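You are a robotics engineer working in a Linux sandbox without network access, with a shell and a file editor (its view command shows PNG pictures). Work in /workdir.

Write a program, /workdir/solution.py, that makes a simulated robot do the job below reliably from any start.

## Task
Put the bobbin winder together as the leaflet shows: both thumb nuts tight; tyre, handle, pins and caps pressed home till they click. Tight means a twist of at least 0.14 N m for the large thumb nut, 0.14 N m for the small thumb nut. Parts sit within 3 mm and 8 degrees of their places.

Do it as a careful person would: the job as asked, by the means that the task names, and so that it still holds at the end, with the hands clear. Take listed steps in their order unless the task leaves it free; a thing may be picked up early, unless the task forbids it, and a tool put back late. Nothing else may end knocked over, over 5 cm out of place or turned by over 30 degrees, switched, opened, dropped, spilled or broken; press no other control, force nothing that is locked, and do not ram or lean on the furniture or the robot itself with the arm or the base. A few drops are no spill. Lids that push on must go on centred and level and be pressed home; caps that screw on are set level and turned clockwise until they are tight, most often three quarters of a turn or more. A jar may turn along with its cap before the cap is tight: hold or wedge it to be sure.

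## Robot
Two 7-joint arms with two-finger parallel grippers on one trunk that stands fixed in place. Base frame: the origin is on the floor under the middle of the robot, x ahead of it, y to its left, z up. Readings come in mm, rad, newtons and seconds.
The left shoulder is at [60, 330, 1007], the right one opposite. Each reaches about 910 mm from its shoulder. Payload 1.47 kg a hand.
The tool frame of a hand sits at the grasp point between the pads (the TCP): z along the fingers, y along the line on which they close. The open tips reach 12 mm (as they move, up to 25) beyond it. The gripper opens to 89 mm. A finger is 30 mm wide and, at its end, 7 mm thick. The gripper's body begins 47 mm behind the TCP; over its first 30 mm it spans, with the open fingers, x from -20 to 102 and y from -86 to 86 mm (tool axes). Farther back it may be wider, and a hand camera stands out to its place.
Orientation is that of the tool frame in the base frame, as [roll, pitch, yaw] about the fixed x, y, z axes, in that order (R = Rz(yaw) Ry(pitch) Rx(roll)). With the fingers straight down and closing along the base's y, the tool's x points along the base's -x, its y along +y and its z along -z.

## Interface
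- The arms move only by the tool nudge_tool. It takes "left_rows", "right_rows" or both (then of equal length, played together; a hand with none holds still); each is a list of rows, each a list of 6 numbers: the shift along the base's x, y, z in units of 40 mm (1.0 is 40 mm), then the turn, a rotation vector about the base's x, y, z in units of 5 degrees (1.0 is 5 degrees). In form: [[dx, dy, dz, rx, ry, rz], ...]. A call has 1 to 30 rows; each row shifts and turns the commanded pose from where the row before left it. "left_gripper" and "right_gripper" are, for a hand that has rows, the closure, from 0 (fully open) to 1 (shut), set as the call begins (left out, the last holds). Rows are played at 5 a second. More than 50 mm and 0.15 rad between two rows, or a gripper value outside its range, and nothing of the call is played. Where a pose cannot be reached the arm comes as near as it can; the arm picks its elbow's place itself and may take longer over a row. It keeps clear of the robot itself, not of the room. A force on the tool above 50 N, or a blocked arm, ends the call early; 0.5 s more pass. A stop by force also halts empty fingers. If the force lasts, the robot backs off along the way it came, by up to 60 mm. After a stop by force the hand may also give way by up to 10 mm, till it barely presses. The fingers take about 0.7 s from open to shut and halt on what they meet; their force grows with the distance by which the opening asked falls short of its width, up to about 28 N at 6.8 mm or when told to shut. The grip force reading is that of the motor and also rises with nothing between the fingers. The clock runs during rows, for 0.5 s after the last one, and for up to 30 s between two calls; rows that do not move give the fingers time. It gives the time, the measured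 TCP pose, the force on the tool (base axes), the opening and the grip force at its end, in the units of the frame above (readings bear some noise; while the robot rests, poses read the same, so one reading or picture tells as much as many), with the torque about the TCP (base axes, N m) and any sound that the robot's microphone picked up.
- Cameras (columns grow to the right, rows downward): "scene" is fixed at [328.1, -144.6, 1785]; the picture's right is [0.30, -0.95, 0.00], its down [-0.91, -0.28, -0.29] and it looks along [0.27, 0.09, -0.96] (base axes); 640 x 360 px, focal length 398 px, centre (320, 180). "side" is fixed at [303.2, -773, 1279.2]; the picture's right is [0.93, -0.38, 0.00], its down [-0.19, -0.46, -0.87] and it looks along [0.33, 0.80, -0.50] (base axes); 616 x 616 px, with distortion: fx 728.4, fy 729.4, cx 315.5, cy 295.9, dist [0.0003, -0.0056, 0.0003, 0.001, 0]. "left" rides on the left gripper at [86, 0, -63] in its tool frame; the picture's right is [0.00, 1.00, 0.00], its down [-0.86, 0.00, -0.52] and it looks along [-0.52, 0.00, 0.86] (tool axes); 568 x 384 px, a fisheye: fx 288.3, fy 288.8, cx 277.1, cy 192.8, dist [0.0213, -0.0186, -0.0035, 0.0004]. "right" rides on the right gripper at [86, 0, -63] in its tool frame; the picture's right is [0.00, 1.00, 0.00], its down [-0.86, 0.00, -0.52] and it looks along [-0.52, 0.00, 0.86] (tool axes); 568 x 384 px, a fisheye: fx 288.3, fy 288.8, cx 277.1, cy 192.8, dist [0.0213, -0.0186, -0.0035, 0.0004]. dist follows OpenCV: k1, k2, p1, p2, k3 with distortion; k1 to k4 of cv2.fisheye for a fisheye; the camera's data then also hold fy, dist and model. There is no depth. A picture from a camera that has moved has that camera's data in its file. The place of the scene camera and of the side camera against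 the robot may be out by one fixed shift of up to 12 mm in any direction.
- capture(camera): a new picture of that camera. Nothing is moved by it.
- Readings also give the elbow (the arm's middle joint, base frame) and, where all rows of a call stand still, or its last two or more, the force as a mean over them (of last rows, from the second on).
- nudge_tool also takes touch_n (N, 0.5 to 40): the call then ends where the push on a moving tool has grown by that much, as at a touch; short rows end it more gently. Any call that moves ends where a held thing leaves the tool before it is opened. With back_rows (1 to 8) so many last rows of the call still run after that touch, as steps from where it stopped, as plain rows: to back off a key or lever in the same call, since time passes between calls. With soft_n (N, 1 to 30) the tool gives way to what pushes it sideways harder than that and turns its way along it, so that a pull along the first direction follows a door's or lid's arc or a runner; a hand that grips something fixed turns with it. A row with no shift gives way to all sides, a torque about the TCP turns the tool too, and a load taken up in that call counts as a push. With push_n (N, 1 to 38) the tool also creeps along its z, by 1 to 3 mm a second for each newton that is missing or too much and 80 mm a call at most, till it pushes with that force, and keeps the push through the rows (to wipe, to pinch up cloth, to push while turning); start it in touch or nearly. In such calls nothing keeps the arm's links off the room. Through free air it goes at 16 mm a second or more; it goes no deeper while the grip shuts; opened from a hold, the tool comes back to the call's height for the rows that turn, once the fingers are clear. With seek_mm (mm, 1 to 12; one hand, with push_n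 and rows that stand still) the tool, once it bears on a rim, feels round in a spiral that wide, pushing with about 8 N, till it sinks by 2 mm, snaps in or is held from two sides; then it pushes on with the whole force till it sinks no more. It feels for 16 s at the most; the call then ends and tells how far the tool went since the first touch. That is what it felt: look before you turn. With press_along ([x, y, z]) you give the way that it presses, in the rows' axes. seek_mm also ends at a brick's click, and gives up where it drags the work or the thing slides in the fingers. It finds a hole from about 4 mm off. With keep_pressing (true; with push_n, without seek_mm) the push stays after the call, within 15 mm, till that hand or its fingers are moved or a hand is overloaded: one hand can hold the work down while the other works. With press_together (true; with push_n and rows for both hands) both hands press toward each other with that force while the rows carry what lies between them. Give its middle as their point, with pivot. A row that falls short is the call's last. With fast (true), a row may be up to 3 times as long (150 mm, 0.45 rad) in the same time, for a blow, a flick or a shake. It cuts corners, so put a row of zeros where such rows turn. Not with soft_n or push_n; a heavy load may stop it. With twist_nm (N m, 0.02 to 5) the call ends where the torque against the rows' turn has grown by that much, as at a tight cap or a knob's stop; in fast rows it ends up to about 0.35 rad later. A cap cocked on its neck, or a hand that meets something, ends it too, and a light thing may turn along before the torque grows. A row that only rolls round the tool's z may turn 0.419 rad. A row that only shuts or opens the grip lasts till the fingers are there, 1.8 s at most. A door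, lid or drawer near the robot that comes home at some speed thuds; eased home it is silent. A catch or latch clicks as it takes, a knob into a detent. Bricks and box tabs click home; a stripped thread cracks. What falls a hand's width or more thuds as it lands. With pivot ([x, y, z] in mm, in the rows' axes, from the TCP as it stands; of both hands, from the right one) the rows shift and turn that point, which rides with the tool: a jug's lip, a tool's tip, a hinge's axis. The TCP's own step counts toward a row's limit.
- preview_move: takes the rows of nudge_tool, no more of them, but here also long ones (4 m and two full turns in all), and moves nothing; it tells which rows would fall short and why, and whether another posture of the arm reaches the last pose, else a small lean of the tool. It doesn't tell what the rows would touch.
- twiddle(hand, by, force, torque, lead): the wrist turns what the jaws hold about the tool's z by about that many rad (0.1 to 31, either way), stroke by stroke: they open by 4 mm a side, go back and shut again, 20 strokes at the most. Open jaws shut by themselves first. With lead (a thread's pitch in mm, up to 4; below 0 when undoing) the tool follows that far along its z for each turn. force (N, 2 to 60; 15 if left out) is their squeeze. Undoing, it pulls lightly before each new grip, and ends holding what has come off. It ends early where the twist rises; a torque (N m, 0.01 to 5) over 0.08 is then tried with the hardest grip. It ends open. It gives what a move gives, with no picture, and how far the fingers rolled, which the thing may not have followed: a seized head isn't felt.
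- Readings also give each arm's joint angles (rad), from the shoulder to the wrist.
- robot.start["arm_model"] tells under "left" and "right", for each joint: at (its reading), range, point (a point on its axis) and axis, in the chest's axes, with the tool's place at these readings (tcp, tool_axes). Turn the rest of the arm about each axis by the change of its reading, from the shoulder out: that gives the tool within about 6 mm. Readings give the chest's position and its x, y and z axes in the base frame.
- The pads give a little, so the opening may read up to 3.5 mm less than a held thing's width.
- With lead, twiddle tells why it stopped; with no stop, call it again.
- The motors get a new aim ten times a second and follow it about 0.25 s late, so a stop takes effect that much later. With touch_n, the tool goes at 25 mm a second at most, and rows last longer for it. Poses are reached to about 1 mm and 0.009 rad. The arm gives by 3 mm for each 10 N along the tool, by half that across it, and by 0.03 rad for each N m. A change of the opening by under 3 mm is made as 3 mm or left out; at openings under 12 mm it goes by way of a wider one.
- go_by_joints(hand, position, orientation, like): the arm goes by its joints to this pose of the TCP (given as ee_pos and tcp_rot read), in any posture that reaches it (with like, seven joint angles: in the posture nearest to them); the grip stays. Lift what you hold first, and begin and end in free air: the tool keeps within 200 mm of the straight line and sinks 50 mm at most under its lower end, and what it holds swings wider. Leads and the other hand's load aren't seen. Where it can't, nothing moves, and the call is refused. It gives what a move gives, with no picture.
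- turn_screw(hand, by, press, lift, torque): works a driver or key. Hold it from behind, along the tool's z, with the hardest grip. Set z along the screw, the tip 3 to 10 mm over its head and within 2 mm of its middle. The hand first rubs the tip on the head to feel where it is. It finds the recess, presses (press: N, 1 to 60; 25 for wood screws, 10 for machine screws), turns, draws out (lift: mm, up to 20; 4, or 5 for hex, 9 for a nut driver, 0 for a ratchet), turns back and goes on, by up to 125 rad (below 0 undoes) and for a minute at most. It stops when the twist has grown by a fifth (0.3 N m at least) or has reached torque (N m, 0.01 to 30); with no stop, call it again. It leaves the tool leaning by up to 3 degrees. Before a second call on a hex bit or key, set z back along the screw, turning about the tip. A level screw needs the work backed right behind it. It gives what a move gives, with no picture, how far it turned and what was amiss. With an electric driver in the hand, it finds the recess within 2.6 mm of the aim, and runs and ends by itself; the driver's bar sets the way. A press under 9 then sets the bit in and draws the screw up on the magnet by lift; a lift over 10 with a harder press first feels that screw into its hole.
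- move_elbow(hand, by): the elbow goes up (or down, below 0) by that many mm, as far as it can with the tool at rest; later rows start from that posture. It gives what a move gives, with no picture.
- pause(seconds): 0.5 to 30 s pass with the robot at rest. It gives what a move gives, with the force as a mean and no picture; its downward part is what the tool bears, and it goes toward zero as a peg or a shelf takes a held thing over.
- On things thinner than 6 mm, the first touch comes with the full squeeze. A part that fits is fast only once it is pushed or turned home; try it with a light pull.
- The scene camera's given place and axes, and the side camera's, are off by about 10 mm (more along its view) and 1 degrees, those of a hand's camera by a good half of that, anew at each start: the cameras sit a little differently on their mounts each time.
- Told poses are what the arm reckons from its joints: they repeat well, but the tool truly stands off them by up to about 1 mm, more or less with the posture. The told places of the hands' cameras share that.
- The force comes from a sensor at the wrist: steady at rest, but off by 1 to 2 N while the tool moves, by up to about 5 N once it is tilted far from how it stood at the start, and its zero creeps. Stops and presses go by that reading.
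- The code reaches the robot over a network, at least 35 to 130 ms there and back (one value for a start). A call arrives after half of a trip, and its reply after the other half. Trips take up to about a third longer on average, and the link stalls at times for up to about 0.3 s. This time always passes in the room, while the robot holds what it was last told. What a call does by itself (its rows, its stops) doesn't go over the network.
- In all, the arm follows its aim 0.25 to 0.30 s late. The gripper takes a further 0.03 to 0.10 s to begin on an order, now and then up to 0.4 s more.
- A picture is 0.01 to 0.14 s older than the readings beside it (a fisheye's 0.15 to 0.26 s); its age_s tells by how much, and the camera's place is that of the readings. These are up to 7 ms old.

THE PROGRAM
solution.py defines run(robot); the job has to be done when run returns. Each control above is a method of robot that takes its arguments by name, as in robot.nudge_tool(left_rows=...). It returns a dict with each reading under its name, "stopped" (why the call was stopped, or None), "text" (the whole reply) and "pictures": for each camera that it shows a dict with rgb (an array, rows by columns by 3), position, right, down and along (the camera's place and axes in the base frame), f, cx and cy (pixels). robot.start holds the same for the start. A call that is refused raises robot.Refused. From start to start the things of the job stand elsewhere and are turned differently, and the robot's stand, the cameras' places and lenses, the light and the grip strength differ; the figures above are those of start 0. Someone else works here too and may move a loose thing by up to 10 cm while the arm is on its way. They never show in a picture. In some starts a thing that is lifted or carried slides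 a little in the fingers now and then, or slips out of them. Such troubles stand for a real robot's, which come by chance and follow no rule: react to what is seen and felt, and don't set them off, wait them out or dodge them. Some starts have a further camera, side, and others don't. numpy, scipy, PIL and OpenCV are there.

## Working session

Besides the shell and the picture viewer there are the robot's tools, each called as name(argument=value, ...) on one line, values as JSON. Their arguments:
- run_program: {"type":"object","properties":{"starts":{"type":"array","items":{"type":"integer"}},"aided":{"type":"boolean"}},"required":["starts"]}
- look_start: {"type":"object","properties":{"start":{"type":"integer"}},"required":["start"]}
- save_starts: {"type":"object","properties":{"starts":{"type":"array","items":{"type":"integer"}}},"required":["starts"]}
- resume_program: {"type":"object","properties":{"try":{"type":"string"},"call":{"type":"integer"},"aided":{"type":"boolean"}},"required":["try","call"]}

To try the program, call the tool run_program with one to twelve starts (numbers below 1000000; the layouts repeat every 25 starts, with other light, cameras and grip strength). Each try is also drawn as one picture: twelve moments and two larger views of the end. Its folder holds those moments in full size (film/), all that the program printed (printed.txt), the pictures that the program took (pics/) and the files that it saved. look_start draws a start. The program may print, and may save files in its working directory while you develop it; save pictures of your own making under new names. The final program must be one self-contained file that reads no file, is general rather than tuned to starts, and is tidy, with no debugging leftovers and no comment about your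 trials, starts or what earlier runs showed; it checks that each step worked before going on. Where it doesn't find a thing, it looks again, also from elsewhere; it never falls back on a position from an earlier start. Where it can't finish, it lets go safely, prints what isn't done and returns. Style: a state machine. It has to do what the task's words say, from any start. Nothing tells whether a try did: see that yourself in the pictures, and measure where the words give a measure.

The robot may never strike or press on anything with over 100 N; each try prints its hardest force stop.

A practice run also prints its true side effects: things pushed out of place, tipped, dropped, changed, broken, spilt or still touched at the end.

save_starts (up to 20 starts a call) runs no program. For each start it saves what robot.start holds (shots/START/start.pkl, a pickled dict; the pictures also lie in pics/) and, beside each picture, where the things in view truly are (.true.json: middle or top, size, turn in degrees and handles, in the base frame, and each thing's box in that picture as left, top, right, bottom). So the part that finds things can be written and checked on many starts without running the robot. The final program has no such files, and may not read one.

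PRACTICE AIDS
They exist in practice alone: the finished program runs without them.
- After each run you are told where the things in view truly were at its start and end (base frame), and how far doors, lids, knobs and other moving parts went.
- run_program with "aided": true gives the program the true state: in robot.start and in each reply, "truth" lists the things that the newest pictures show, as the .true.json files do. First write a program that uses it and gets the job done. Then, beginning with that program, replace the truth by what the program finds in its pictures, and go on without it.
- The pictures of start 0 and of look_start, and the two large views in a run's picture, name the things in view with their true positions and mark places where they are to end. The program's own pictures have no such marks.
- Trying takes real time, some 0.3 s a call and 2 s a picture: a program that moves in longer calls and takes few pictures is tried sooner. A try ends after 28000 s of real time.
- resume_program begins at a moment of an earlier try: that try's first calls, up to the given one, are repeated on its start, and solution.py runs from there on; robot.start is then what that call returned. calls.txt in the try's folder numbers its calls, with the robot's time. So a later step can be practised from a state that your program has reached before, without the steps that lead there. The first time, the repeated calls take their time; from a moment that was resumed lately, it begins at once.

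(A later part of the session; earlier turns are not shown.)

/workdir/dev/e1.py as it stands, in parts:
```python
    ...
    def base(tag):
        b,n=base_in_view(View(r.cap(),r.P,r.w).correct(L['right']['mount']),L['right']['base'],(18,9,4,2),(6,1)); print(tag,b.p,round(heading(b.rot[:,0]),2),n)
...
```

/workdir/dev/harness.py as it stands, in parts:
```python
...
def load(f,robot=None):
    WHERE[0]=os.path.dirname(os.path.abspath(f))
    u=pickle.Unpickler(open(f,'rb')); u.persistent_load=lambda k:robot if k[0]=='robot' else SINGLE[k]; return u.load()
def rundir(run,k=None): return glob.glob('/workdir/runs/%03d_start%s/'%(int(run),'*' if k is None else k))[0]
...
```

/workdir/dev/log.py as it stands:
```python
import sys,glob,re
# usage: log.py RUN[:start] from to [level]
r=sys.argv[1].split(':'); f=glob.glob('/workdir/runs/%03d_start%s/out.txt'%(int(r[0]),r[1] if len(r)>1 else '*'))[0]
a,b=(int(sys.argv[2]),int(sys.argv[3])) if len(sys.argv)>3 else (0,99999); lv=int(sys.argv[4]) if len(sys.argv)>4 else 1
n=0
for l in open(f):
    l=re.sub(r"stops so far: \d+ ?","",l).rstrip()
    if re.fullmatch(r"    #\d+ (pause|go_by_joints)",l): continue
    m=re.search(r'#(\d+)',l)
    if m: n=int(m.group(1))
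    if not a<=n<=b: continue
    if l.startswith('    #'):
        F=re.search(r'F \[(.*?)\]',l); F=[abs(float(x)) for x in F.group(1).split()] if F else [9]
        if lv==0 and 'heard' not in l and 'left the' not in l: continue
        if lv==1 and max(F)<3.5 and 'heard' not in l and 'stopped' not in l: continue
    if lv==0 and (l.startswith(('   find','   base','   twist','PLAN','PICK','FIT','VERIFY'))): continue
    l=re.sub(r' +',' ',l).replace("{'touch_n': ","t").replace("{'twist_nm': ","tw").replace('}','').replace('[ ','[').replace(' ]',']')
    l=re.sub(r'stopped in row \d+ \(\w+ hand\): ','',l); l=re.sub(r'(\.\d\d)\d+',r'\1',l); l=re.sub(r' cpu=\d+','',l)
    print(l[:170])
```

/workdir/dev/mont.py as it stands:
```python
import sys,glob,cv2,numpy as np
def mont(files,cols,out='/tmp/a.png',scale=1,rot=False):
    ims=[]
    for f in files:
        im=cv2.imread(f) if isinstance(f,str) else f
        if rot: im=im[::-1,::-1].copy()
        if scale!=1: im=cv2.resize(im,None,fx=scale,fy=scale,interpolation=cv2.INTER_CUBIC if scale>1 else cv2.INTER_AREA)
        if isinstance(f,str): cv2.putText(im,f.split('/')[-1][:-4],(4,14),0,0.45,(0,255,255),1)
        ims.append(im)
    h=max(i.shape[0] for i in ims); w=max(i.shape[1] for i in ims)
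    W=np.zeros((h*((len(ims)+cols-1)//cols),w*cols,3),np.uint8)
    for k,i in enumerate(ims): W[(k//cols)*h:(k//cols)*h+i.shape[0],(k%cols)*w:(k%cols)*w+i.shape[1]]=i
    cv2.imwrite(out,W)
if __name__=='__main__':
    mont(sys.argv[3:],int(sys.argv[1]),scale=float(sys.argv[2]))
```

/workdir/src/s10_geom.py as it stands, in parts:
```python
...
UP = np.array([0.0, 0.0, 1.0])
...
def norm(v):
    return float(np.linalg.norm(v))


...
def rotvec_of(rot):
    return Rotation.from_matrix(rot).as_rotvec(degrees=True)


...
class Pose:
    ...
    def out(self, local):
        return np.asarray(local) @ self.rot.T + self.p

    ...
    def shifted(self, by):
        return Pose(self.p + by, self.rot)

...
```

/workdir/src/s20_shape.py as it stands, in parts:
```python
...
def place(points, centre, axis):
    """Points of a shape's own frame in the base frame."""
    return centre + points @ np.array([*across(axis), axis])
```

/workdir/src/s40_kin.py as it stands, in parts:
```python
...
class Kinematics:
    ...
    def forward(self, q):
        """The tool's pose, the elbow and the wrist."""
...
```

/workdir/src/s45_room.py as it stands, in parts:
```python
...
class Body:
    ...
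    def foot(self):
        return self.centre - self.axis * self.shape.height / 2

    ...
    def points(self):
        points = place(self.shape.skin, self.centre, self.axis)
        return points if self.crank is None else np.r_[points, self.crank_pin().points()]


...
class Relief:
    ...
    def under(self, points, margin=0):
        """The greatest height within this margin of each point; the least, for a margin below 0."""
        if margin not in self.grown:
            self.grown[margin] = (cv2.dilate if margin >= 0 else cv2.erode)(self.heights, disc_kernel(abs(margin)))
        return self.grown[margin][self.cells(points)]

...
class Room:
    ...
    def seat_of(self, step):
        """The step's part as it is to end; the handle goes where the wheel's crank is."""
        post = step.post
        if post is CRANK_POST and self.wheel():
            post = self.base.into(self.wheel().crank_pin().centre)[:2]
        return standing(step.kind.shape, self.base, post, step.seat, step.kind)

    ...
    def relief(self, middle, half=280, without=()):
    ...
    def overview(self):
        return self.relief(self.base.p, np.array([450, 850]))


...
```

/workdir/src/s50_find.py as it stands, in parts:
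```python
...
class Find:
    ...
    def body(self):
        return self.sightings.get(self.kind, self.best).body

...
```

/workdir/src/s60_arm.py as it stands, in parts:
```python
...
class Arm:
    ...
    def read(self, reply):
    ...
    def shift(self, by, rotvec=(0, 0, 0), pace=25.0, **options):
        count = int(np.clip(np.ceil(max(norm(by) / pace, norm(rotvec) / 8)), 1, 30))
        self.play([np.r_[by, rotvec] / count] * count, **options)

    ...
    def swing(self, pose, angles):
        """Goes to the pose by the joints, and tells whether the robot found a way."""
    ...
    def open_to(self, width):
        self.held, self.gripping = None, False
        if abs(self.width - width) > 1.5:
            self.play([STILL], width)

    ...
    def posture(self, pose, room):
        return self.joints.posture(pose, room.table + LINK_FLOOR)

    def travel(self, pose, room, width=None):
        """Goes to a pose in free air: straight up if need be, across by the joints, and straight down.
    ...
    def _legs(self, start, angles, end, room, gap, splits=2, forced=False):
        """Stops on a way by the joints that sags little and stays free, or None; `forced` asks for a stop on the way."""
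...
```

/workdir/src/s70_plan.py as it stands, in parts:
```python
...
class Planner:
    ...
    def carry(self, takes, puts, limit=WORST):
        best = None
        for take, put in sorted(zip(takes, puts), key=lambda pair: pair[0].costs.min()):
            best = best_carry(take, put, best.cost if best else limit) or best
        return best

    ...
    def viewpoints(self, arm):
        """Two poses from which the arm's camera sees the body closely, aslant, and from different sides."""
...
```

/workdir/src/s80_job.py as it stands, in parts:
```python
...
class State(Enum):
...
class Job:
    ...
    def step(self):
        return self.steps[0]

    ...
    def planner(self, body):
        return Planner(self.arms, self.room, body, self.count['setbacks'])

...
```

```bash
cd /workdir; cat > solution.py <<'EOF'
import sys; sys.path.insert(0,'/workdir/dev')
from harness import *
def run(robot):
    job,state=load(sorted(glob.glob(rundir(26,9)+'ck/1290_*.pkl'))[0]); old=job.arm; room=job.room
    sys.stdout=open('out.txt','w',1)
    arms=[Arm(robot,s) for s in ('left','right')]
    for a in arms: a.swing(a.home,a.joints.posture(a.home,0)[0]); a.open_to(14)
    arm=arms[0]; F=lambda q: arm.joints.forward(np.array(q))[0]
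    def go(pose,q,like=True):
        kw=dict(like=list(map(float,q))) if like else {}
        try:
            r=robot.go_by_joints(hand='left',position=pose.p.tolist(),orientation=Rotation.from_matrix(pose.rot).as_euler('xyz').tolist(),**kw); arm.read(r); print('  ok',arm.angles,arm.pose.p); return True
        except robot.Refused as e: print('  refused',e); return False
    S=old.pose.shifted(UP*60)
    def back(): print('back'); go(S,old.joints.posture(S,0)[0]) or (go(arm.home,arm.joints.posture(arm.home,0)[0]) and go(S,old.joints.posture(S,0)[0]))
    for q in ([0.2,0.49,0.19,2.11,-0.05,-0.3,-1.01],[0.64,0.56,-0.32,1.83,-0.13,0.12,-1.19],[0.51,0.92,-0.15,1.02,-0.43,1.05,-1.75]):
        back(); P=F(q).shifted(UP*35); q=arm.joints.posture(P,0)[0]; print('to',q)
        go(P,q) or go(P,q,False)
    back(); q0=arm.angles.copy(); q1=np.array([0.64,0.5,-0.32,1.83,-0.13,0.12,-1.19])
    for s in (.1,.2,.3,.4,.5,.6,.7,.8,.9,1):
        q=q0+s*(q1-q0); print('step',q); go(F(q),q)
    back(); q0=arm.angles.copy(); path=[F(q0+s*(q1-q0)) for s in np.linspace(0,1,21)]
    rows=[np.r_[b.p-a.p,rotvec_of(b.rot@a.rot.T)] for a,b in zip(path,path[1:])]
    r=robot.nudge_tool(left_rows=(np.array(rows)/[40,40,40,5,5,5]).tolist()); arm.read(r); print(arm.angles,arm.pose.p,path[-1].p,r['text'][:300])
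EOF
```

```text
(no output)
```

run_program(starts=[9])

```text
start 9: the program ran to its end; ended at 46 s after 23 calls; force stops 0; side effects: none; picture: runs/027_start9/film.png
truly, at the start (base frame, mm): brass spacer middle [681.0, -288.0, 753.0], turned -97.0 degrees; brass spacer middle [659.0, -327.0, 745.0], turned 76.0 degrees; bobbin spindle middle [539.0, -156.0, 761.0], turned -140.0 degrees; brass bobbin middle [840.0, -24.0, 746.0], turned -95.0 degrees; drive wheel middle [844.0, -205.0, 759.0], turned -121.0 degrees; tension disc middle [589.0, 282.0, 758.0], turned -94.0 degrees; tension disc middle [593.0, 341.0, 758.0], turned -94.0 degrees; tension spring middle [643.0, 517.0, 746.0], turned -153.0 degrees; felt pad middle [664.0, 292.0, 758.0], turned -94.0 degrees; cotton spool middle [764.0, 355.0, 769.0], turned -94.0 degrees; rubber tyre middle [722.0, -238.0, 752.0], turned -121.0 degrees; bobbin cap middle [672.0, -160.0, 755.0], turned -90.0 degrees; large thumb nut middle [558.0, -36.0, 747.0], turned -155.0 degrees; crank handle middle [715.0, -94.0, 756.0], turned -66.0 degrees; small thumb nut middle [796.0, 284.0, 754.0], turned 109.0 degrees; spool pin middle [709.0, 299.0, 756.0], turned -90.0 degrees
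truly, at the end (base frame, mm): brass spacer middle [681.0, -288.0, 753.0], turned -97.0 degrees; brass spacer middle [659.0, -327.0, 745.0], turned 76.0 degrees; bobbin spindle middle [539.0, -156.0, 761.0], turned -140.0 degrees; brass bobbin middle [840.0, -24.0, 746.0], turned -95.0 degrees; drive wheel middle [844.0, -205.0, 759.0], turned -121.0 degrees; tension disc middle [589.0, 282.0, 758.0], turned -94.0 degrees; tension disc middle [593.0, 341.0, 758.0], turned -94.0 degrees; tension spring middle [643.0, 517.0, 746.0], turned -153.0 degrees; felt pad middle [664.0, 292.0, 758.0], turned -94.0 degrees; cotton spool middle [764.0, 355.0, 769.0], turned -94.0 degrees; rubber tyre middle [722.0, -238.0, 752.0], turned -121.0 degrees; bobbin cap middle [672.0, -160.0, 755.0], turned -90.0 degrees; large thumb nut middle [558.0, -36.0, 747.0], turned -155.0 degrees; crank handle middle [715.0, -94.0, 756.0], turned -66.0 degrees; small thumb nut middle [796.0, 284.0, 754.0], turned 109.0 degrees; spool pin middle [709.0, 299.0, 756.0], turned -90.0 degrees
```

```bash
cd /workdir; cat runs/027_start9/out.txt | cut -c1-200
```

```text
back
  ok [ 0.17  0.62 -0.04  2.11 -1.13 -0.85  0.43] [580.5  43.8 872.8]
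to [ 0.17  0.41  0.23  2.11 -0.04 -0.22 -1.01]
  ok [ 0.17  0.41  0.19  2.11 -0.18 -0.22 -0.88] [671.6  74.3 920. ]
back
  ok [ 0.17  0.62 -0.03  2.11 -1.13 -0.85  0.44] [580.6  43.5 872.3]
to [ 0.62  0.49 -0.3   1.81 -0.16  0.2  -1.19]
  ok [ 0.61  0.49 -0.28  1.81 -0.2   0.2  -1.15] [718.7  91.2 926.8]
back
  ok [ 0.17  0.62 -0.03  2.11 -1.13 -0.85  0.44] [580.5  43.5 872.2]
to [ 0.5   0.9  -0.13  0.96 -0.44  1.13 -1.78]
  ok [ 0.48  0.9  -0.1   0.95 -0.46  1.14 -1.77] [764.2 112.9 923.1]
back
  ok [ 0.16  0.62 -0.03  2.11 -1.13 -0.85  0.44] [581.1  44.6 872.5]
step [ 0.21  0.61 -0.06  2.08 -1.03 -0.75  0.28]
  ok [ 0.21  0.61 -0.07  2.08 -1.04 -0.76  0.28] [611.3  49.7 872.8]
step [ 0.26  0.59 -0.09  2.05 -0.93 -0.65  0.12]
  ok [ 0.24  0.59 -0.07  2.06 -0.92 -0.65  0.09] [638.6  55.3 875.6]
step [ 0.31  0.58 -0.12  2.03 -0.83 -0.56 -0.05]
  ok [ 0.32  0.58 -0.14  2.02 -0.84 -0.56 -0.03] [662.5  63.4 880.8]
step [ 0.35  0.57 -0.15  2.   -0.73 -0.46 -0.21]
  ok [ 0.36  0.57 -0.15  2.   -0.73 -0.47 -0.2 ] [683.6  70.2 887.5]
step [ 0.4   0.56 -0.18  1.97 -0.63 -0.36 -0.37]
  ok [ 0.4   0.56 -0.18  1.97 -0.63 -0.37 -0.37] [700.2  78.8 896. ]
step [ 0.45  0.55 -0.2   1.94 -0.53 -0.27 -0.54]
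  ok [ 0.47  0.55 -0.24  1.93 -0.63 -0.27 -0.43] [713.1  84.  903.9]
step [ 0.5   0.54 -0.23  1.91 -0.43 -0.17 -0.7 ]
  ok [ 0.47  0.54 -0.23  1.88 -0.67 -0.16 -0.48] [721.3  89.2 912. ]
step [ 0.54  0.52 -0.26  1.89 -0.33 -0.07 -0.86]
  ok [ 0.54  0.52 -0.26  1.88 -0.36 -0.07 -0.84] [725.9  92.2 919.4]
step [ 0.59  0.51 -0.29  1.86 -0.23  0.02 -1.03]
  ok [ 0.58  0.51 -0.28  1.86 -0.25  0.02 -1.01] [726.1  92.1 926.3]
step [ 0.64  0.5  -0.32  1.83 -0.13  0.12 -1.19]
  ok [ 0.63  0.5  -0.31  1.83 -0.17  0.12 -1.15] [722.7  87.8 933. ]
back
  ok [ 0.16  0.61 -0.02  2.12 -1.12 -0.84  0.42] [579.9  44.1 872. ]
[ 0.18  0.5   0.16  1.76 -0.8   0.22 -0.71] [724.7  88.4 933.9] [722.94  88.25 932.5 ] clock: 46.2
left_ee_pos: [724.7, 88.4, 933.9]
left_tcp_rot: [-2.412, -0.007, -1.73]
left_wrist_force: [-0.1, 0.2, -0.1]
left_torque: [-0.07, 0.02, -0.01]
left_gripper_width: 13.6
left_grip_force: 0.2
left_joint angles: [0.182, 0.496, 0.159, 1.765, -0.798, 0.223, -0.71]
left_elbow: [239.9, 289.1, 124
```

```bash
cd /workdir; cat > solution.py <<'EOF'
import sys; sys.path.insert(0,'/workdir/dev')
from harness import *
def run(robot):
    sys.stdout=open('out.txt','w',1)
    class R:
        start=robot.start; Refused=robot.Refused
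        def __getattr__(s,n):
            def f(**a):
                try: r=getattr(robot,n)(**a); print('  ',n,np.round(r['left_joint angles'],2),np.round(r['right_joint angles'],2),r['left_ee_pos'],r['right_ee_pos']); return r
                except robot.Refused as e: print('   REFUSED',np.round(a['position'],1),np.round(a['like'],2),np.round(a['orientation'],2)); raise
            return f
    for k,n in ((9,1290),(6,1097)):
        job,state=load(sorted(glob.glob(rundir(26,k)+'ck/%04d_*.pkl'%n))[0],R()); arm=job.arm; room=job.room
        S,q0=arm.pose,arm.angles; held=arm.held; arm.held=None; print('other',[(a.pose.p,a.angles) for a in job.arms if a is not arm])
        for a in job.arms: a.lost=None; a.swing(a.home,a.joints.posture(a.home,0)[0]); a.open_to(14)
        arm.swing(S.shifted(UP*50),arm.joints.posture(S.shifted(UP*50),0)[0]); arm.swing(S,q0); arm.held=held
        put=job.carry.put; seat=room.seat_of(job.step); top=max(room.relief(seat.centre,80).under(seat.points()).max(),room.base.p[2]+job.step.entry)
        pose=put.pose.shifted(seat.centre-put.body.centre+UP*(top+14-seat.foot[2]))
        try: arm.travel(pose,room)
        except Setback as e: print(e)
        arm.shift(UP*50)
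EOF
```

```text
(no output)
```

run_program(starts=[9])

```text
start 9: the program ran to its end; ended at 39 s after 22 calls; force stops 0; side effects: none; picture: runs/028_start9/film.png
truly, at the start (base frame, mm): brass spacer middle [681.0, -288.0, 753.0], turned -97.0 degrees; brass spacer middle [659.0, -327.0, 745.0], turned 76.0 degrees; bobbin spindle middle [539.0, -156.0, 761.0], turned -140.0 degrees; brass bobbin middle [840.0, -24.0, 746.0], turned -95.0 degrees; drive wheel middle [844.0, -205.0, 759.0], turned -121.0 degrees; tension disc middle [589.0, 282.0, 758.0], turned -94.0 degrees; tension disc middle [593.0, 341.0, 758.0], turned -94.0 degrees; tension spring middle [643.0, 517.0, 746.0], turned -153.0 degrees; felt pad middle [664.0, 292.0, 758.0], turned -94.0 degrees; cotton spool middle [764.0, 355.0, 769.0], turned -94.0 degrees; rubber tyre middle [722.0, -238.0, 752.0], turned -121.0 degrees; bobbin cap middle [672.0, -160.0, 755.0], turned -90.0 degrees; large thumb nut middle [558.0, -36.0, 747.0], turned -155.0 degrees; crank handle middle [715.0, -94.0, 756.0], turned -66.0 degrees; small thumb nut middle [796.0, 284.0, 754.0], turned 109.0 degrees; spool pin middle [709.0, 299.0, 756.0], turned -90.0 degrees
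truly, at the end (base frame, mm): brass spacer middle [681.0, -288.0, 753.0], turned -97.0 degrees; brass spacer middle [659.0, -327.0, 745.0], turned 76.0 degrees; bobbin spindle middle [539.0, -156.0, 761.0], turned -140.0 degrees; brass bobbin middle [840.0, -24.0, 746.0], turned -95.0 degrees; drive wheel middle [844.0, -205.0, 759.0], turned -121.0 degrees; tension disc middle [589.0, 282.0, 758.0], turned -94.0 degrees; tension disc middle [593.0, 341.0, 758.0], turned -94.0 degrees; tension spring middle [643.0, 517.0, 746.0], turned -153.0 degrees; felt pad middle [664.0, 292.0, 758.0], turned -94.0 degrees; cotton spool middle [764.0, 355.0, 769.0], turned -94.0 degrees; rubber tyre middle [722.0, -238.0, 752.0], turned -121.0 degrees; bobbin cap middle [672.0, -160.0, 755.0], turned -90.0 degrees; large thumb nut middle [558.0, -36.0, 747.0], turned -155.0 degrees; crank handle middle [715.0, -94.0, 756.0], turned -66.0 degrees; small thumb nut middle [796.0, 284.0, 754.0], turned 109.0 degrees; spool pin middle [709.0, 299.0, 756.0], turned -90.0 degrees
```

```bash
cd /workdir; cat runs/028_start9/out.txt | cut -c1-200
```

```text
other [(array([ 399.68, -480.51, 1022.49]), array([-0.41, -0.36, -0.  ,  2.24,  0.  ,  1.26, -0.07]))]
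   go_by_joints [-0.4  -0.36 -0.01  2.25 -0.    1.26 -0.07] [ 1.03 -0.19 -0.52  2.08 -0.1   1.23 -2.59] [399.3, 480.3, 1022.2] [441.9, -136.6, 1014.3]
   nudge_tool [-0.4  -0.36 -0.01  2.25 -0.    1.26 -0.07] [ 1.03 -0.19 -0.52  2.08 -0.1   1.23 -2.59] [399.4, 480.2, 1022.1] [442.1, -136.6, 1014.2]
   go_by_joints [-0.4  -0.36 -0.01  2.25 -0.    1.26 -0.07] [-0.4  -0.37 -0.01  2.25  0.    1.26 -0.07] [399.4, 480.2, 1022.1] [398.5, -479.9, 1021.3]
   nudge_tool [-0.4  -0.36 -0.01  2.25 -0.    1.26 -0.07] [-0.4  -0.37 -0.01  2.25 -0.    1.26 -0.07] [399.4, 480.2, 1022.1] [398.6, -479.8, 1021.5]
   go_by_joints [ 0.16  0.64 -0.02  2.12 -1.1  -0.85  0.4 ] [-0.4  -0.37 -0.01  2.25 -0.    1.26 -0.07] [580.3, 44.3, 861.8] [398.6, -479.9, 1021.5]
   go_by_joints [ 0.16  0.78 -0.01  2.08 -1.02 -0.9   0.27] [-0.4  -0.37 -0.01  2.25 -0.    1.26 -0.07] [580.7, 44.2, 812.0] [398.6, -479.9, 1021.4]
   nudge_tool [ 0.15  0.71 -0.01  2.1  -1.06 -0.87  0.33] [-0.4  -0.37 -0.01  2.25 -0.    1.26 -0.07] [580.0, 44.2, 836.8] [398.6, -479.9, 1021.5]
   nudge_tool [ 0.12  0.58  0.01  2.11 -1.18 -0.81  0.48] [-0.4  -0.37 -0.01  2.25 -0.    1.26 -0.07] [580.5, 43.8, 887.1] [398.6, -479.8, 1021.5]
   go_by_joints [ 0.74  0.59 -0.45  1.85 -0.18  0.02 -1.05] [-0.4  -0.37 -0.01  2.25 -0.    1.26 -0.07] [725.5, 94.3, 897.3] [398.6, -479.8, 1021.5]
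   go_by_joints [ 0.5   0.92 -0.13  1.02 -0.44  1.06 -1.74] [-0.4  -0.37 -0.01  2.25 -0.    1.26 -0.07] [763.8, 117.4, 885.9] [398.6, -479.8, 1021.5]
   nudge_tool [ 0.49  1.   -0.14  1.06 -0.47  0.94 -1.68] [-0.4  -0.37 -0.01  2.25 -0.    1.26 -0.07] [765.3, 116.6, 820.9] [398.6, -479.9, 1021.4]
   nudge_tool [ 0.49  0.93 -0.12  1.04 -0.46  1.02 -1.72] [-0.4  -0.37 -0.01  2.25 -0.    1.26 -0.07] [764.3, 116.3, 869.5] [398.6, -479.8, 1021.5]
other [(array([ 399.9,  480.5, 1023.4]), array([-0.39, -0.36, -0.03,  2.24, -0.01,  1.26, -0.06]))]
   go_by_joints [-0.4  -0.36 -0.01  2.24  0.    1.26 -0.07] [-0.4  -0.36 -0.01  2.25 -0.    1.26 -0.07] [399.9, 480.2, 1021.7] [398.7, -480.9, 1021.7]
   go_by_joints [-0.4  -0.36 -0.01  2.24  0.    1.26 -0.07] [-0.4  -0.36 -0.01  2.24  0.    1.26 -0.06] [399.9, 480.4, 1022.0] [399.9, -478.8, 1021.7]
   go_by_joints [-0.4  -0.36 -0.01  2.24  0.    1.26 -0.07] [-0.32  0.82  0.89  2.15 -0.55 -0.27 -0.4 ] [399.8, 480.5, 1021.9] [549.8, 72.4, 861.8]
   go_by_joints [-0.4  -0.36 -0.01  2.24  0.    1.26 -0.07] [ 0.35  0.78  0.03  1.94 -1.1  -0.69  0.45] [399.8, 480.4, 1021.9] [549.2, 72.2, 812.7]
   nudge_tool [-0.4  -0.36 -0.01  2.24  0.    1.26 -0.07] [ 0.33  0.72  0.05  1.95 -1.16 -0.66  0.52] [399.9, 480.4, 1021.9] [548.8, 72.0, 835.8]
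   go_by_joints [-0.4  -0.36 -0.01  2.24  0.    1.26 -0.07] [ 0.74  0.69 -0.23  1.76 -0.1  -0.06 -1.36] [399.8, 480.3, 1021.9] [686.4, 48.5, 868.3]
   go_by_joints [-0.4  -0.36 -0.01  2.24  0.    1.26 -0.07] [ 0.66  0.76 -0.16  1.46 -0.26  0.31 -1.79] [399.8, 480.4, 1021.8] [719.9, 50.9, 878.6]
   go_by_joints [-0.4  -0.36 -0.01  2.24  0.    1.26 -0.07] [ 0.65  0.96 -0.16  1.12 -0.43  0.64 -2.14] [399.7, 480.4, 1021.9] [755.4, 32.9, 859.1]
   nudge_tool [-0.4  -0.36 -0.01  2.24  0.    1.26 -0.07] [ 0.65  1.03 -0.18  1.12 -0.45  0.58 -2.09] [399.9, 480.4, 1021.9] [755.6, 33.4, 817.0]
   nudge_tool [-0.4  -0.36 -0.01  2.24  0.    1.26 -0.07] [ 0.65  0.95 -0.16  1.11 -0.44  0.66 -2.13] [399.9, 480.3, 1021.9] [755.7, 34.1, 867.2]
```

```bash
cd /workdir; grep -B4 "Setback in INSPECT" runs/026_start4/out.txt runs/026_start11/out.txt | cut -c15-150; cat > dev/t14.py <<'EOF'
from harness import *
for run,k,n in ((24,2,1110),(26,6,1156)):
    job,state=load(sorted(glob.glob(rundir(run,k)+'ck/%04d_*.pkl'%n))[0]); arm=job.arm; room=job.room
    body=room.fitted[job.step] if state is State.VERIFY else [f for f in job.finds if f.kind is job.step.kind][0].body
    poses=job.planner(body).viewpoints(arm); poses=sorted(poses,key=lambda pose: norm(rotvec_of(pose.rot @ arm.pose.rot.T)))
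    print(k,state,arm.side,'q',arm.angles,'p',arm.pose.p); cur,q=arm.pose,arm.angles
    for pose in poses:
        relief,cloud=room.overview(),arm.cloud(0); gap=lambda place: relief.gap(place.out(cloud),12)
        print(' to',pose.p,arm.posture(pose,room),gap(pose))
        for lift in (0,25,50,80,120):
            start,end=(pl.shifted(UP*(lift+max(30-gap(pl),0))) for pl in (cur,pose))
            q0=arm.posture(start,room)[0] if cur is not arm.pose else q
            legs=q0 is not None and arm._legs(start,q0,end,room,gap,forced=lift>0)
            print('   lift',lift,arm.posture(end,room),legs and len(legs))
        cur,q=pose,arm.posture(pose,room)[0]
EOF
cd dev; python t14.py
```

```text
4/out.txt-Setback in FIT: the spacer slipped out of the fingers
4/out.txt-RECOVER #166 spacer t=234 cpu=51
4/out.txt-INSPECT #169 spacer t=240 cpu=51
4/out.txt-    #170 tcp [-336.2 -470.6  266.4] F [-0.1 -0.1  0.1] w 0.0  
4/out.txt:Setback in INSPECT: the right arm finds no free way

11/out.txt-   base 82 [736.9   90.87 755.91] 0.25
11/out.txt-   on post [(0.1, 1, 0.39, 0.85), (2.3, 2, 0.39, 0.85)]
11/out.txt-Fitted: spool pin
11/out.txt-INSPECT #1166 thread guide t=1740 cpu=132
11/out.txt:Setback in INSPECT: the left arm finds no free way
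2 State.INSPECT left q [ 0.26  0.59  0.09  2.18 -0.04 -0.5  -1.27] p [659.7 101.4 830.5]
 to [473.   238.14 815.72] (array([ 1.7 ,  0.32, -1.28,  2.52, -0.65,  0.49,  0.73]), 0.2943585323589417) 49.672433282088605
   lift 0 (array([ 1.7 ,  0.32, -1.28,  2.52, -0.65,  0.49,  0.73]), 0.2943585323589417) 2
   lift 25 (array([ 1.91,  0.3 , -1.49,  2.52, -0.61,  0.55,  0.66]), 0.2616425032171239) 2
   lift 50 (array([-0.99, -0.26,  1.42,  2.51, -0.61,  0.63,  0.63]), 0.23420748450267675) 2
   lift 80 (array([-0.66, -0.23,  1.09,  2.48, -0.62,  0.72,  0.59]), 0.20789029690195132) 2
   lift 120 (array([-0.32, -0.25,  0.76,  2.44, -0.59,  0.83,  0.52]), 0.18124267085270665) 2
 to [451.64 254.14 798.13] (array([ 0.33,  0.44, -0.07,  2.95,  0.1 , -1.12,  1.29]), 0.005519562539982895) 34.04891665568209
   lift 0 (array([ 0.33,  0.44, -0.07,  2.95,  0.1 , -1.12,  1.29]), 0.005519562539982895) None
   lift 25 (array([ 0.31,  0.28, -0.03,  3.  ,  0.12, -1.01,  1.26]), 0.006163016200089433) None
   lift 50 (array([-0.78,  0.28,  1.13,  3.01,  0.4 , -0.94,  0.91]), 0.15742210597493364) 2
   lift 80 (array([ 1.78, -0.34, -1.35,  3.  ,  0.64, -0.83,  0.7 ]), 0.30503073833297845) 2
   lift 120 (array([ 0.87, -0.33, -0.39,  3.01,  0.75, -0.55,  0.7 ]), 0.2420091303601909) 2
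6 State.VERIFY right q [ 0.6   0.93 -0.23  1.27  0.77  0.48  2.26] p [755.99  12.21 828.3 ]
 to [755.34   5.04 858.82] (array([0.24, 1.16, 0.17, 0.71, 0.46, 1.1 , 1.05]), 0.2595913474985586) 22.503545567764945
   lift 0 (array([0.2 , 1.16, 0.27, 0.7 , 0.37, 1.1 , 1.08]), 0.2866139369147125) 2
   lift 25 (array([0.2 , 1.15, 0.29, 0.65, 0.34, 1.15, 1.12]), 0.48308304192976453) 2
   lift 50 (None, inf) None
   lift 80 (None, inf) None
   lift 120 (None, inf) None
 to [770.83  10.17 862.86] (array([ 0.53,  1.19, -0.11,  0.59, -0.1 ,  1.07, -1.85]), 0.7041229711316251) 30.851824822565845
   lift 0 (array([ 0.53,  1.19, -0.11,  0.59, -0.1 ,  1.07, -1.85]), 0.7041229711316251) None
   lift 25 (None, inf) None
   lift 50 (None, inf) False
   lift 80 (None, inf) False
   lift 120 (None, inf) False
```

```bash
cd /workdir; grep -h "find" runs/026_start5/out.txt | grep spring | cut -c1-150; python dev/log.py 26:5 750 860 0 | cut -c1-150 | head -20; for k in 4 5 6 7 8 9 10 11; do echo -n "$k: "; grep -h "   find" runs/026_start$k/out.txt | head -22| grep -o "tension_spring:[0-9]*" | tr '\n' ' '; echo -n " | "; grep -h "seen tension spring" runs/026_start$k/out.txt | grep -o "tension_spring:[0-9]*" | cut -d: -f2 | tr '\n' ' '; echo; done; python - <<'EOF'
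import cv2,numpy as np,glob
fs=sorted(glob.glob('/workdir/runs/026_start5/v/*.png')); fs=[f for f in fs if 698<=int(f[-8:-4])<=716][:2]+[f for f in fs if 756<=int(f[-8:-4])<=860][-2:]
print(fs)
ims=[cv2.imread(f) for f in fs]; cv2.imwrite('/tmp/a.png',np.vstack([np.hstack(ims[:2]),np.hstack(ims[2:4])]))
EOF
```

```text
   find rubber tyre [ 624. -501.  744.] tilt 0 rubber_tyre:78 spool_cap:11 large_thumb_nut:8 tension_spring:6
   find thread guide [731. 147. 755.] tilt 90 thread_guide:39 tension_spring:11
   find tension spring [688. -70. 762.] tilt 90 tension_spring:7
Setback in PLAN: there is no way to grip the tension spring
RECOVER #751 tension spring t=1076
INSPECT #756 tension spring t=1085
 seen tension spring [688.3 -51.6 761.9] moved [0.9 7.1 -1.] tilt 0 hd 60 m 0.32 c 0.31 tension_spring:8
INSPECT #768 tension spring t=1101
 seen tension spring [539.9 15.8 745.8] moved [-0.3 -0.5 -0.2] tilt 0 hd -131 m 0.40 c 0.85 tension_spring:16
 carry 2.8 grip 0.5 [l l5 to-57 y0 low o21 c1.0] [l l5 to-52 y0 low o21 c1.3]
 hover [-0.71 -0.07 -0.01] 0.51 21
 held [0.02 -0.84 -0.03] 0.0 m 0.38 slid [0.31 -0.66 0.07] 1.3 m 0.38
 on post [(1.1, 0, 0.25, 0.9), (2.2, 0, 0.28, 0.9)]
Fitted: tension spring
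INSPECT #809 small thumb nut t=1151
 seen small thumb nut [836.2 347.2 748.8] moved [0. -1.7 -0.2] tilt 35 hd 10 m 0.47 c 0.60 small_thumb_nut:21 brass_bobbin:15
 carry 5.3 grip 2.1 [l l21 to-9 y4 top o30 c0.7] [l l55 to2 y0 top o30 c2.5]
 hover [-0.3 0.18 -0.] 0.45 20
SET_DOWN #831 small thumb nut t=1180
INSPECT #840 small thumb nut t=1195
 seen small thumb nut [606.2 -7.9 746.6] moved [-0.5 -0.7 0.1] tilt 0 hd 4 m 0.44 c 0.61 small_thumb_nut:22 brass_bobbin:8
 carry 0.4 grip 0.4 [l l5 to2 y0 top o30 c0.0] [l l5 to-14 y0 top o30 c0.0]
 hover [0.34 0.4 0.] 0.42 16
4: tension_spring:9 tension_spring:17 tension_spring:8  | 20 21 11 6 23 
5: tension_spring:6 tension_spring:11 tension_spring:7  | 12 11 8 10 11 9 8 16 
6: tension_spring:9 tension_spring:6 tension_spring:17 tension_spring:14 tension_spring:6  | 14 
7: tension_spring:8 tension_spring:6 tension_spring:15 tension_spring:11  | 12 
8: tension_spring:13 tension_spring:17  | 18 
9: tension_spring:12 tension_spring:16  | 21 20 
10: tension_spring:14 tension_spring:8 tension_spring:12 tension_spring:12  | 16 
11: tension_spring:11 tension_spring:13  | 14 
['/workdir/runs/026_start5/v/0698.png', '/workdir/runs/026_start5/v/0702.png', '/workdir/runs/026_start5/v/0852.png', '/workdir/runs/026_start5/v/0858.png']
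```

View /tmp/a.png

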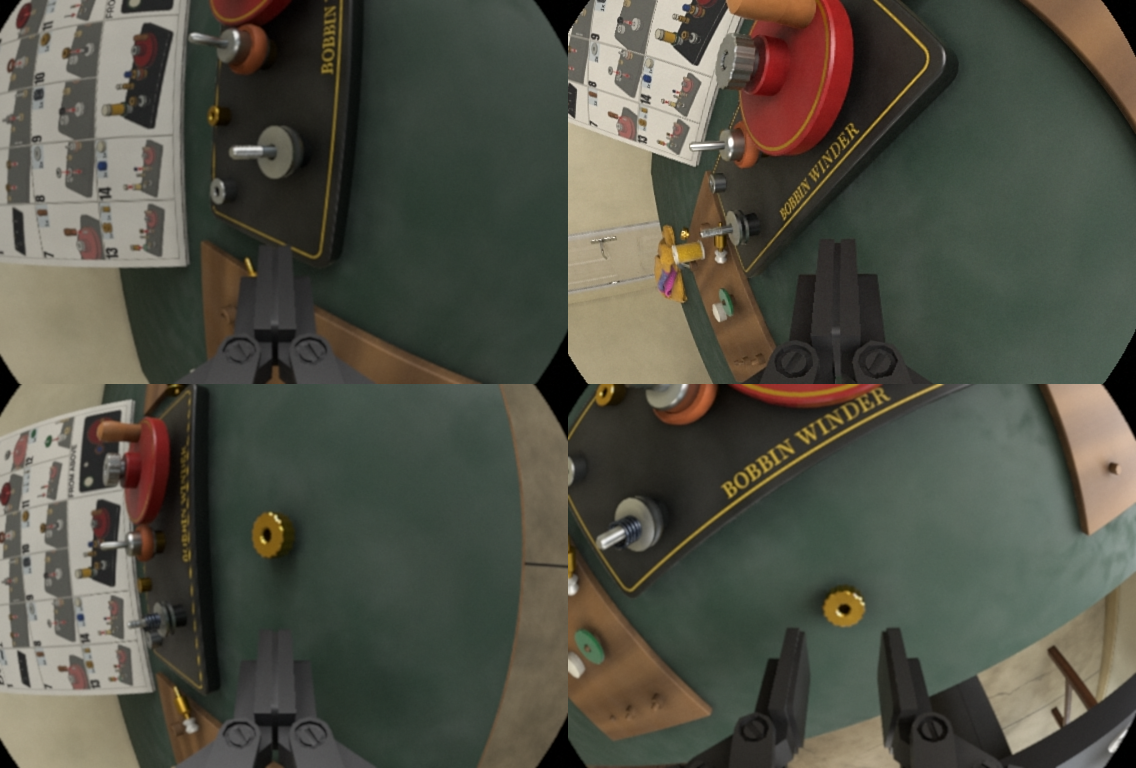

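```bash
cd /workdir; cat > dev/clicks.py <<'EOF'
import sys,glob,re
for r in sys.argv[1:]:
  for f in sorted(glob.glob('/workdir/runs/%03d_start*/out.txt'%int(r)),key=lambda f:int(re.search(r'start(\d+)',f).group(1))):
    out=[]; st=part=''; last=0; tw=[]; T=[]; n=0; npress={}; other=[]
    for l in open(f):
        m=re.match(r'([A-Z_]+) #\d+ (.*) t=',l)
        if m:
            st,part=m.groups()
            if st=='PRESS': npress[part]=npress.get(part,0)+1
            if tw: T.append('%d:%s'%(len(tw),'/'.join(tw[-3:]))); tw=[]
        m=re.search(r'F \[(.*?)\]',l)
        if 'heard' in l:
            h=re.search(r'heard: ([a-z ,]+)',l).group(1).strip(' ,').split(' , ')[0]
            if 'snap' in h or 'click' in h: out.append('%s %s%s%.0f'%(part.split()[-1][:3],st[0],'' if npress.get(part,0)<2 else '*%d*'%npress[part],last))
            else: other.append(st+':'+h)
        if m: last=float(m.group(1).split()[2])
        if l.startswith('   twist'): tw.append('%.0f'%(100*float(l.split()[1])))
    print(f.split('/')[-2][4:],' '.join(out),'|',' '.join(T),other or '')
EOF
python dev/clicks.py 24 26; python dev/log.py 26:6 461 480 0 | cut -c1-140;  python dev/log.py 26:6 1104 1140 1 | cut -c1-140 | head -30
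```

```text
start0 tyr P23 han F14 | 2:-21/25 
start1 tyr F12 han F15 pin P9 gui F17 cap P23 cap F17 | 4:16/17/24 5:16/18/22 
start2 tyr F16 han F10 pin F20 gui F8 cap F8 cap F10 | 5:17/17/21 6:19/19/27 
start3 tyr P25 han F13 pin F16 gui F14 cap F14 cap F17 | 3:-21/18/22 6:18/14/22 
start4 tyr P27 han F5 pin F18 gui F15 cap F21 cap P18 | 6:19/21/21 15:14/19/21 
start5 tyr F17 han F6 pin F9 gui P18 cap F17 cap F21 | 4:18/20/22 2:-13/22 
start6 tyr F24 han F11 pin F12 gui P18 cap F21 cap F10 | 3:-11/17/22 7:21/20/24 
start7 tyr P23 han F19 pin F10 gui F18 cap F17 cap P23 | 3:-3/21/23 7:18/19/22 ['FIT:thud stopped in row']
start8 tyr P25 han F12 pin F14 gui P20 cap P5 cap F10 | 12:19/21/22 4:19/18/23 
start9 tyr F18 han P20 pin F19 | 2:-18/25 6:16/19/23 
start10 tyr F17 han F15 pin F13 gui F13 cap F21 cap F19 | 3:-17/18/23 16:11/21/26 
start11 tyr P29 han F7 pin F15 gui F18 cap F22 cap F18 | 2:-9/26 2:-8/21 
Setback in PICK: the fingers met something on their way to the large thumb nut
RECOVER #461 large thumb nut t=611
INSPECT #463 large thumb nut t=614
 nothing at large thumb nut [530. -328. 747.]
INSPECT #472 large thumb nut t=626
SURVEY #472 large thumb nut t=626
Setback in RECOVER: the right arm finds no free way
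RECOVER #1104 thread guide t=1639
 REFUSED go_by_joints it found no way there; nothing moved
 #1110 foot [-112.5 17.5 -9.] F [1.5 1.2 1.5] w 14.0 t2.5 TOUCH
INSPECT #1114 thread guide t=1657
 seen thread guide [608.9 -10.9 747.1] moved [1.5 -1.5 0.] tilt 90 hd -135 m 0.50 c 0.59 thread_guide:41
PLAN #1121 thread guide t=1668
PICK #1121 thread guide t=1668
 carry 9.6 grip 3.0 [r l55 to15 y-0 top o22 c3.8] [r l35 to19 y0 low o22 c2.8]
 hover [-0.02 0.05 -0.06] 0.52 42
FIT #1130 thread guide t=1684
 base 52 [736.71 -10.2 756.05] -0.04
 held [-0.29 0.32 -0.36] 0.5 m 0.33 slid [-0.03 0.37 -0.41] 1.5 m 0.35
 #1139 foot [39.7 39.7 9.] F [0.8 1.6 1.7] w 14.0 t4 TOUCH
```

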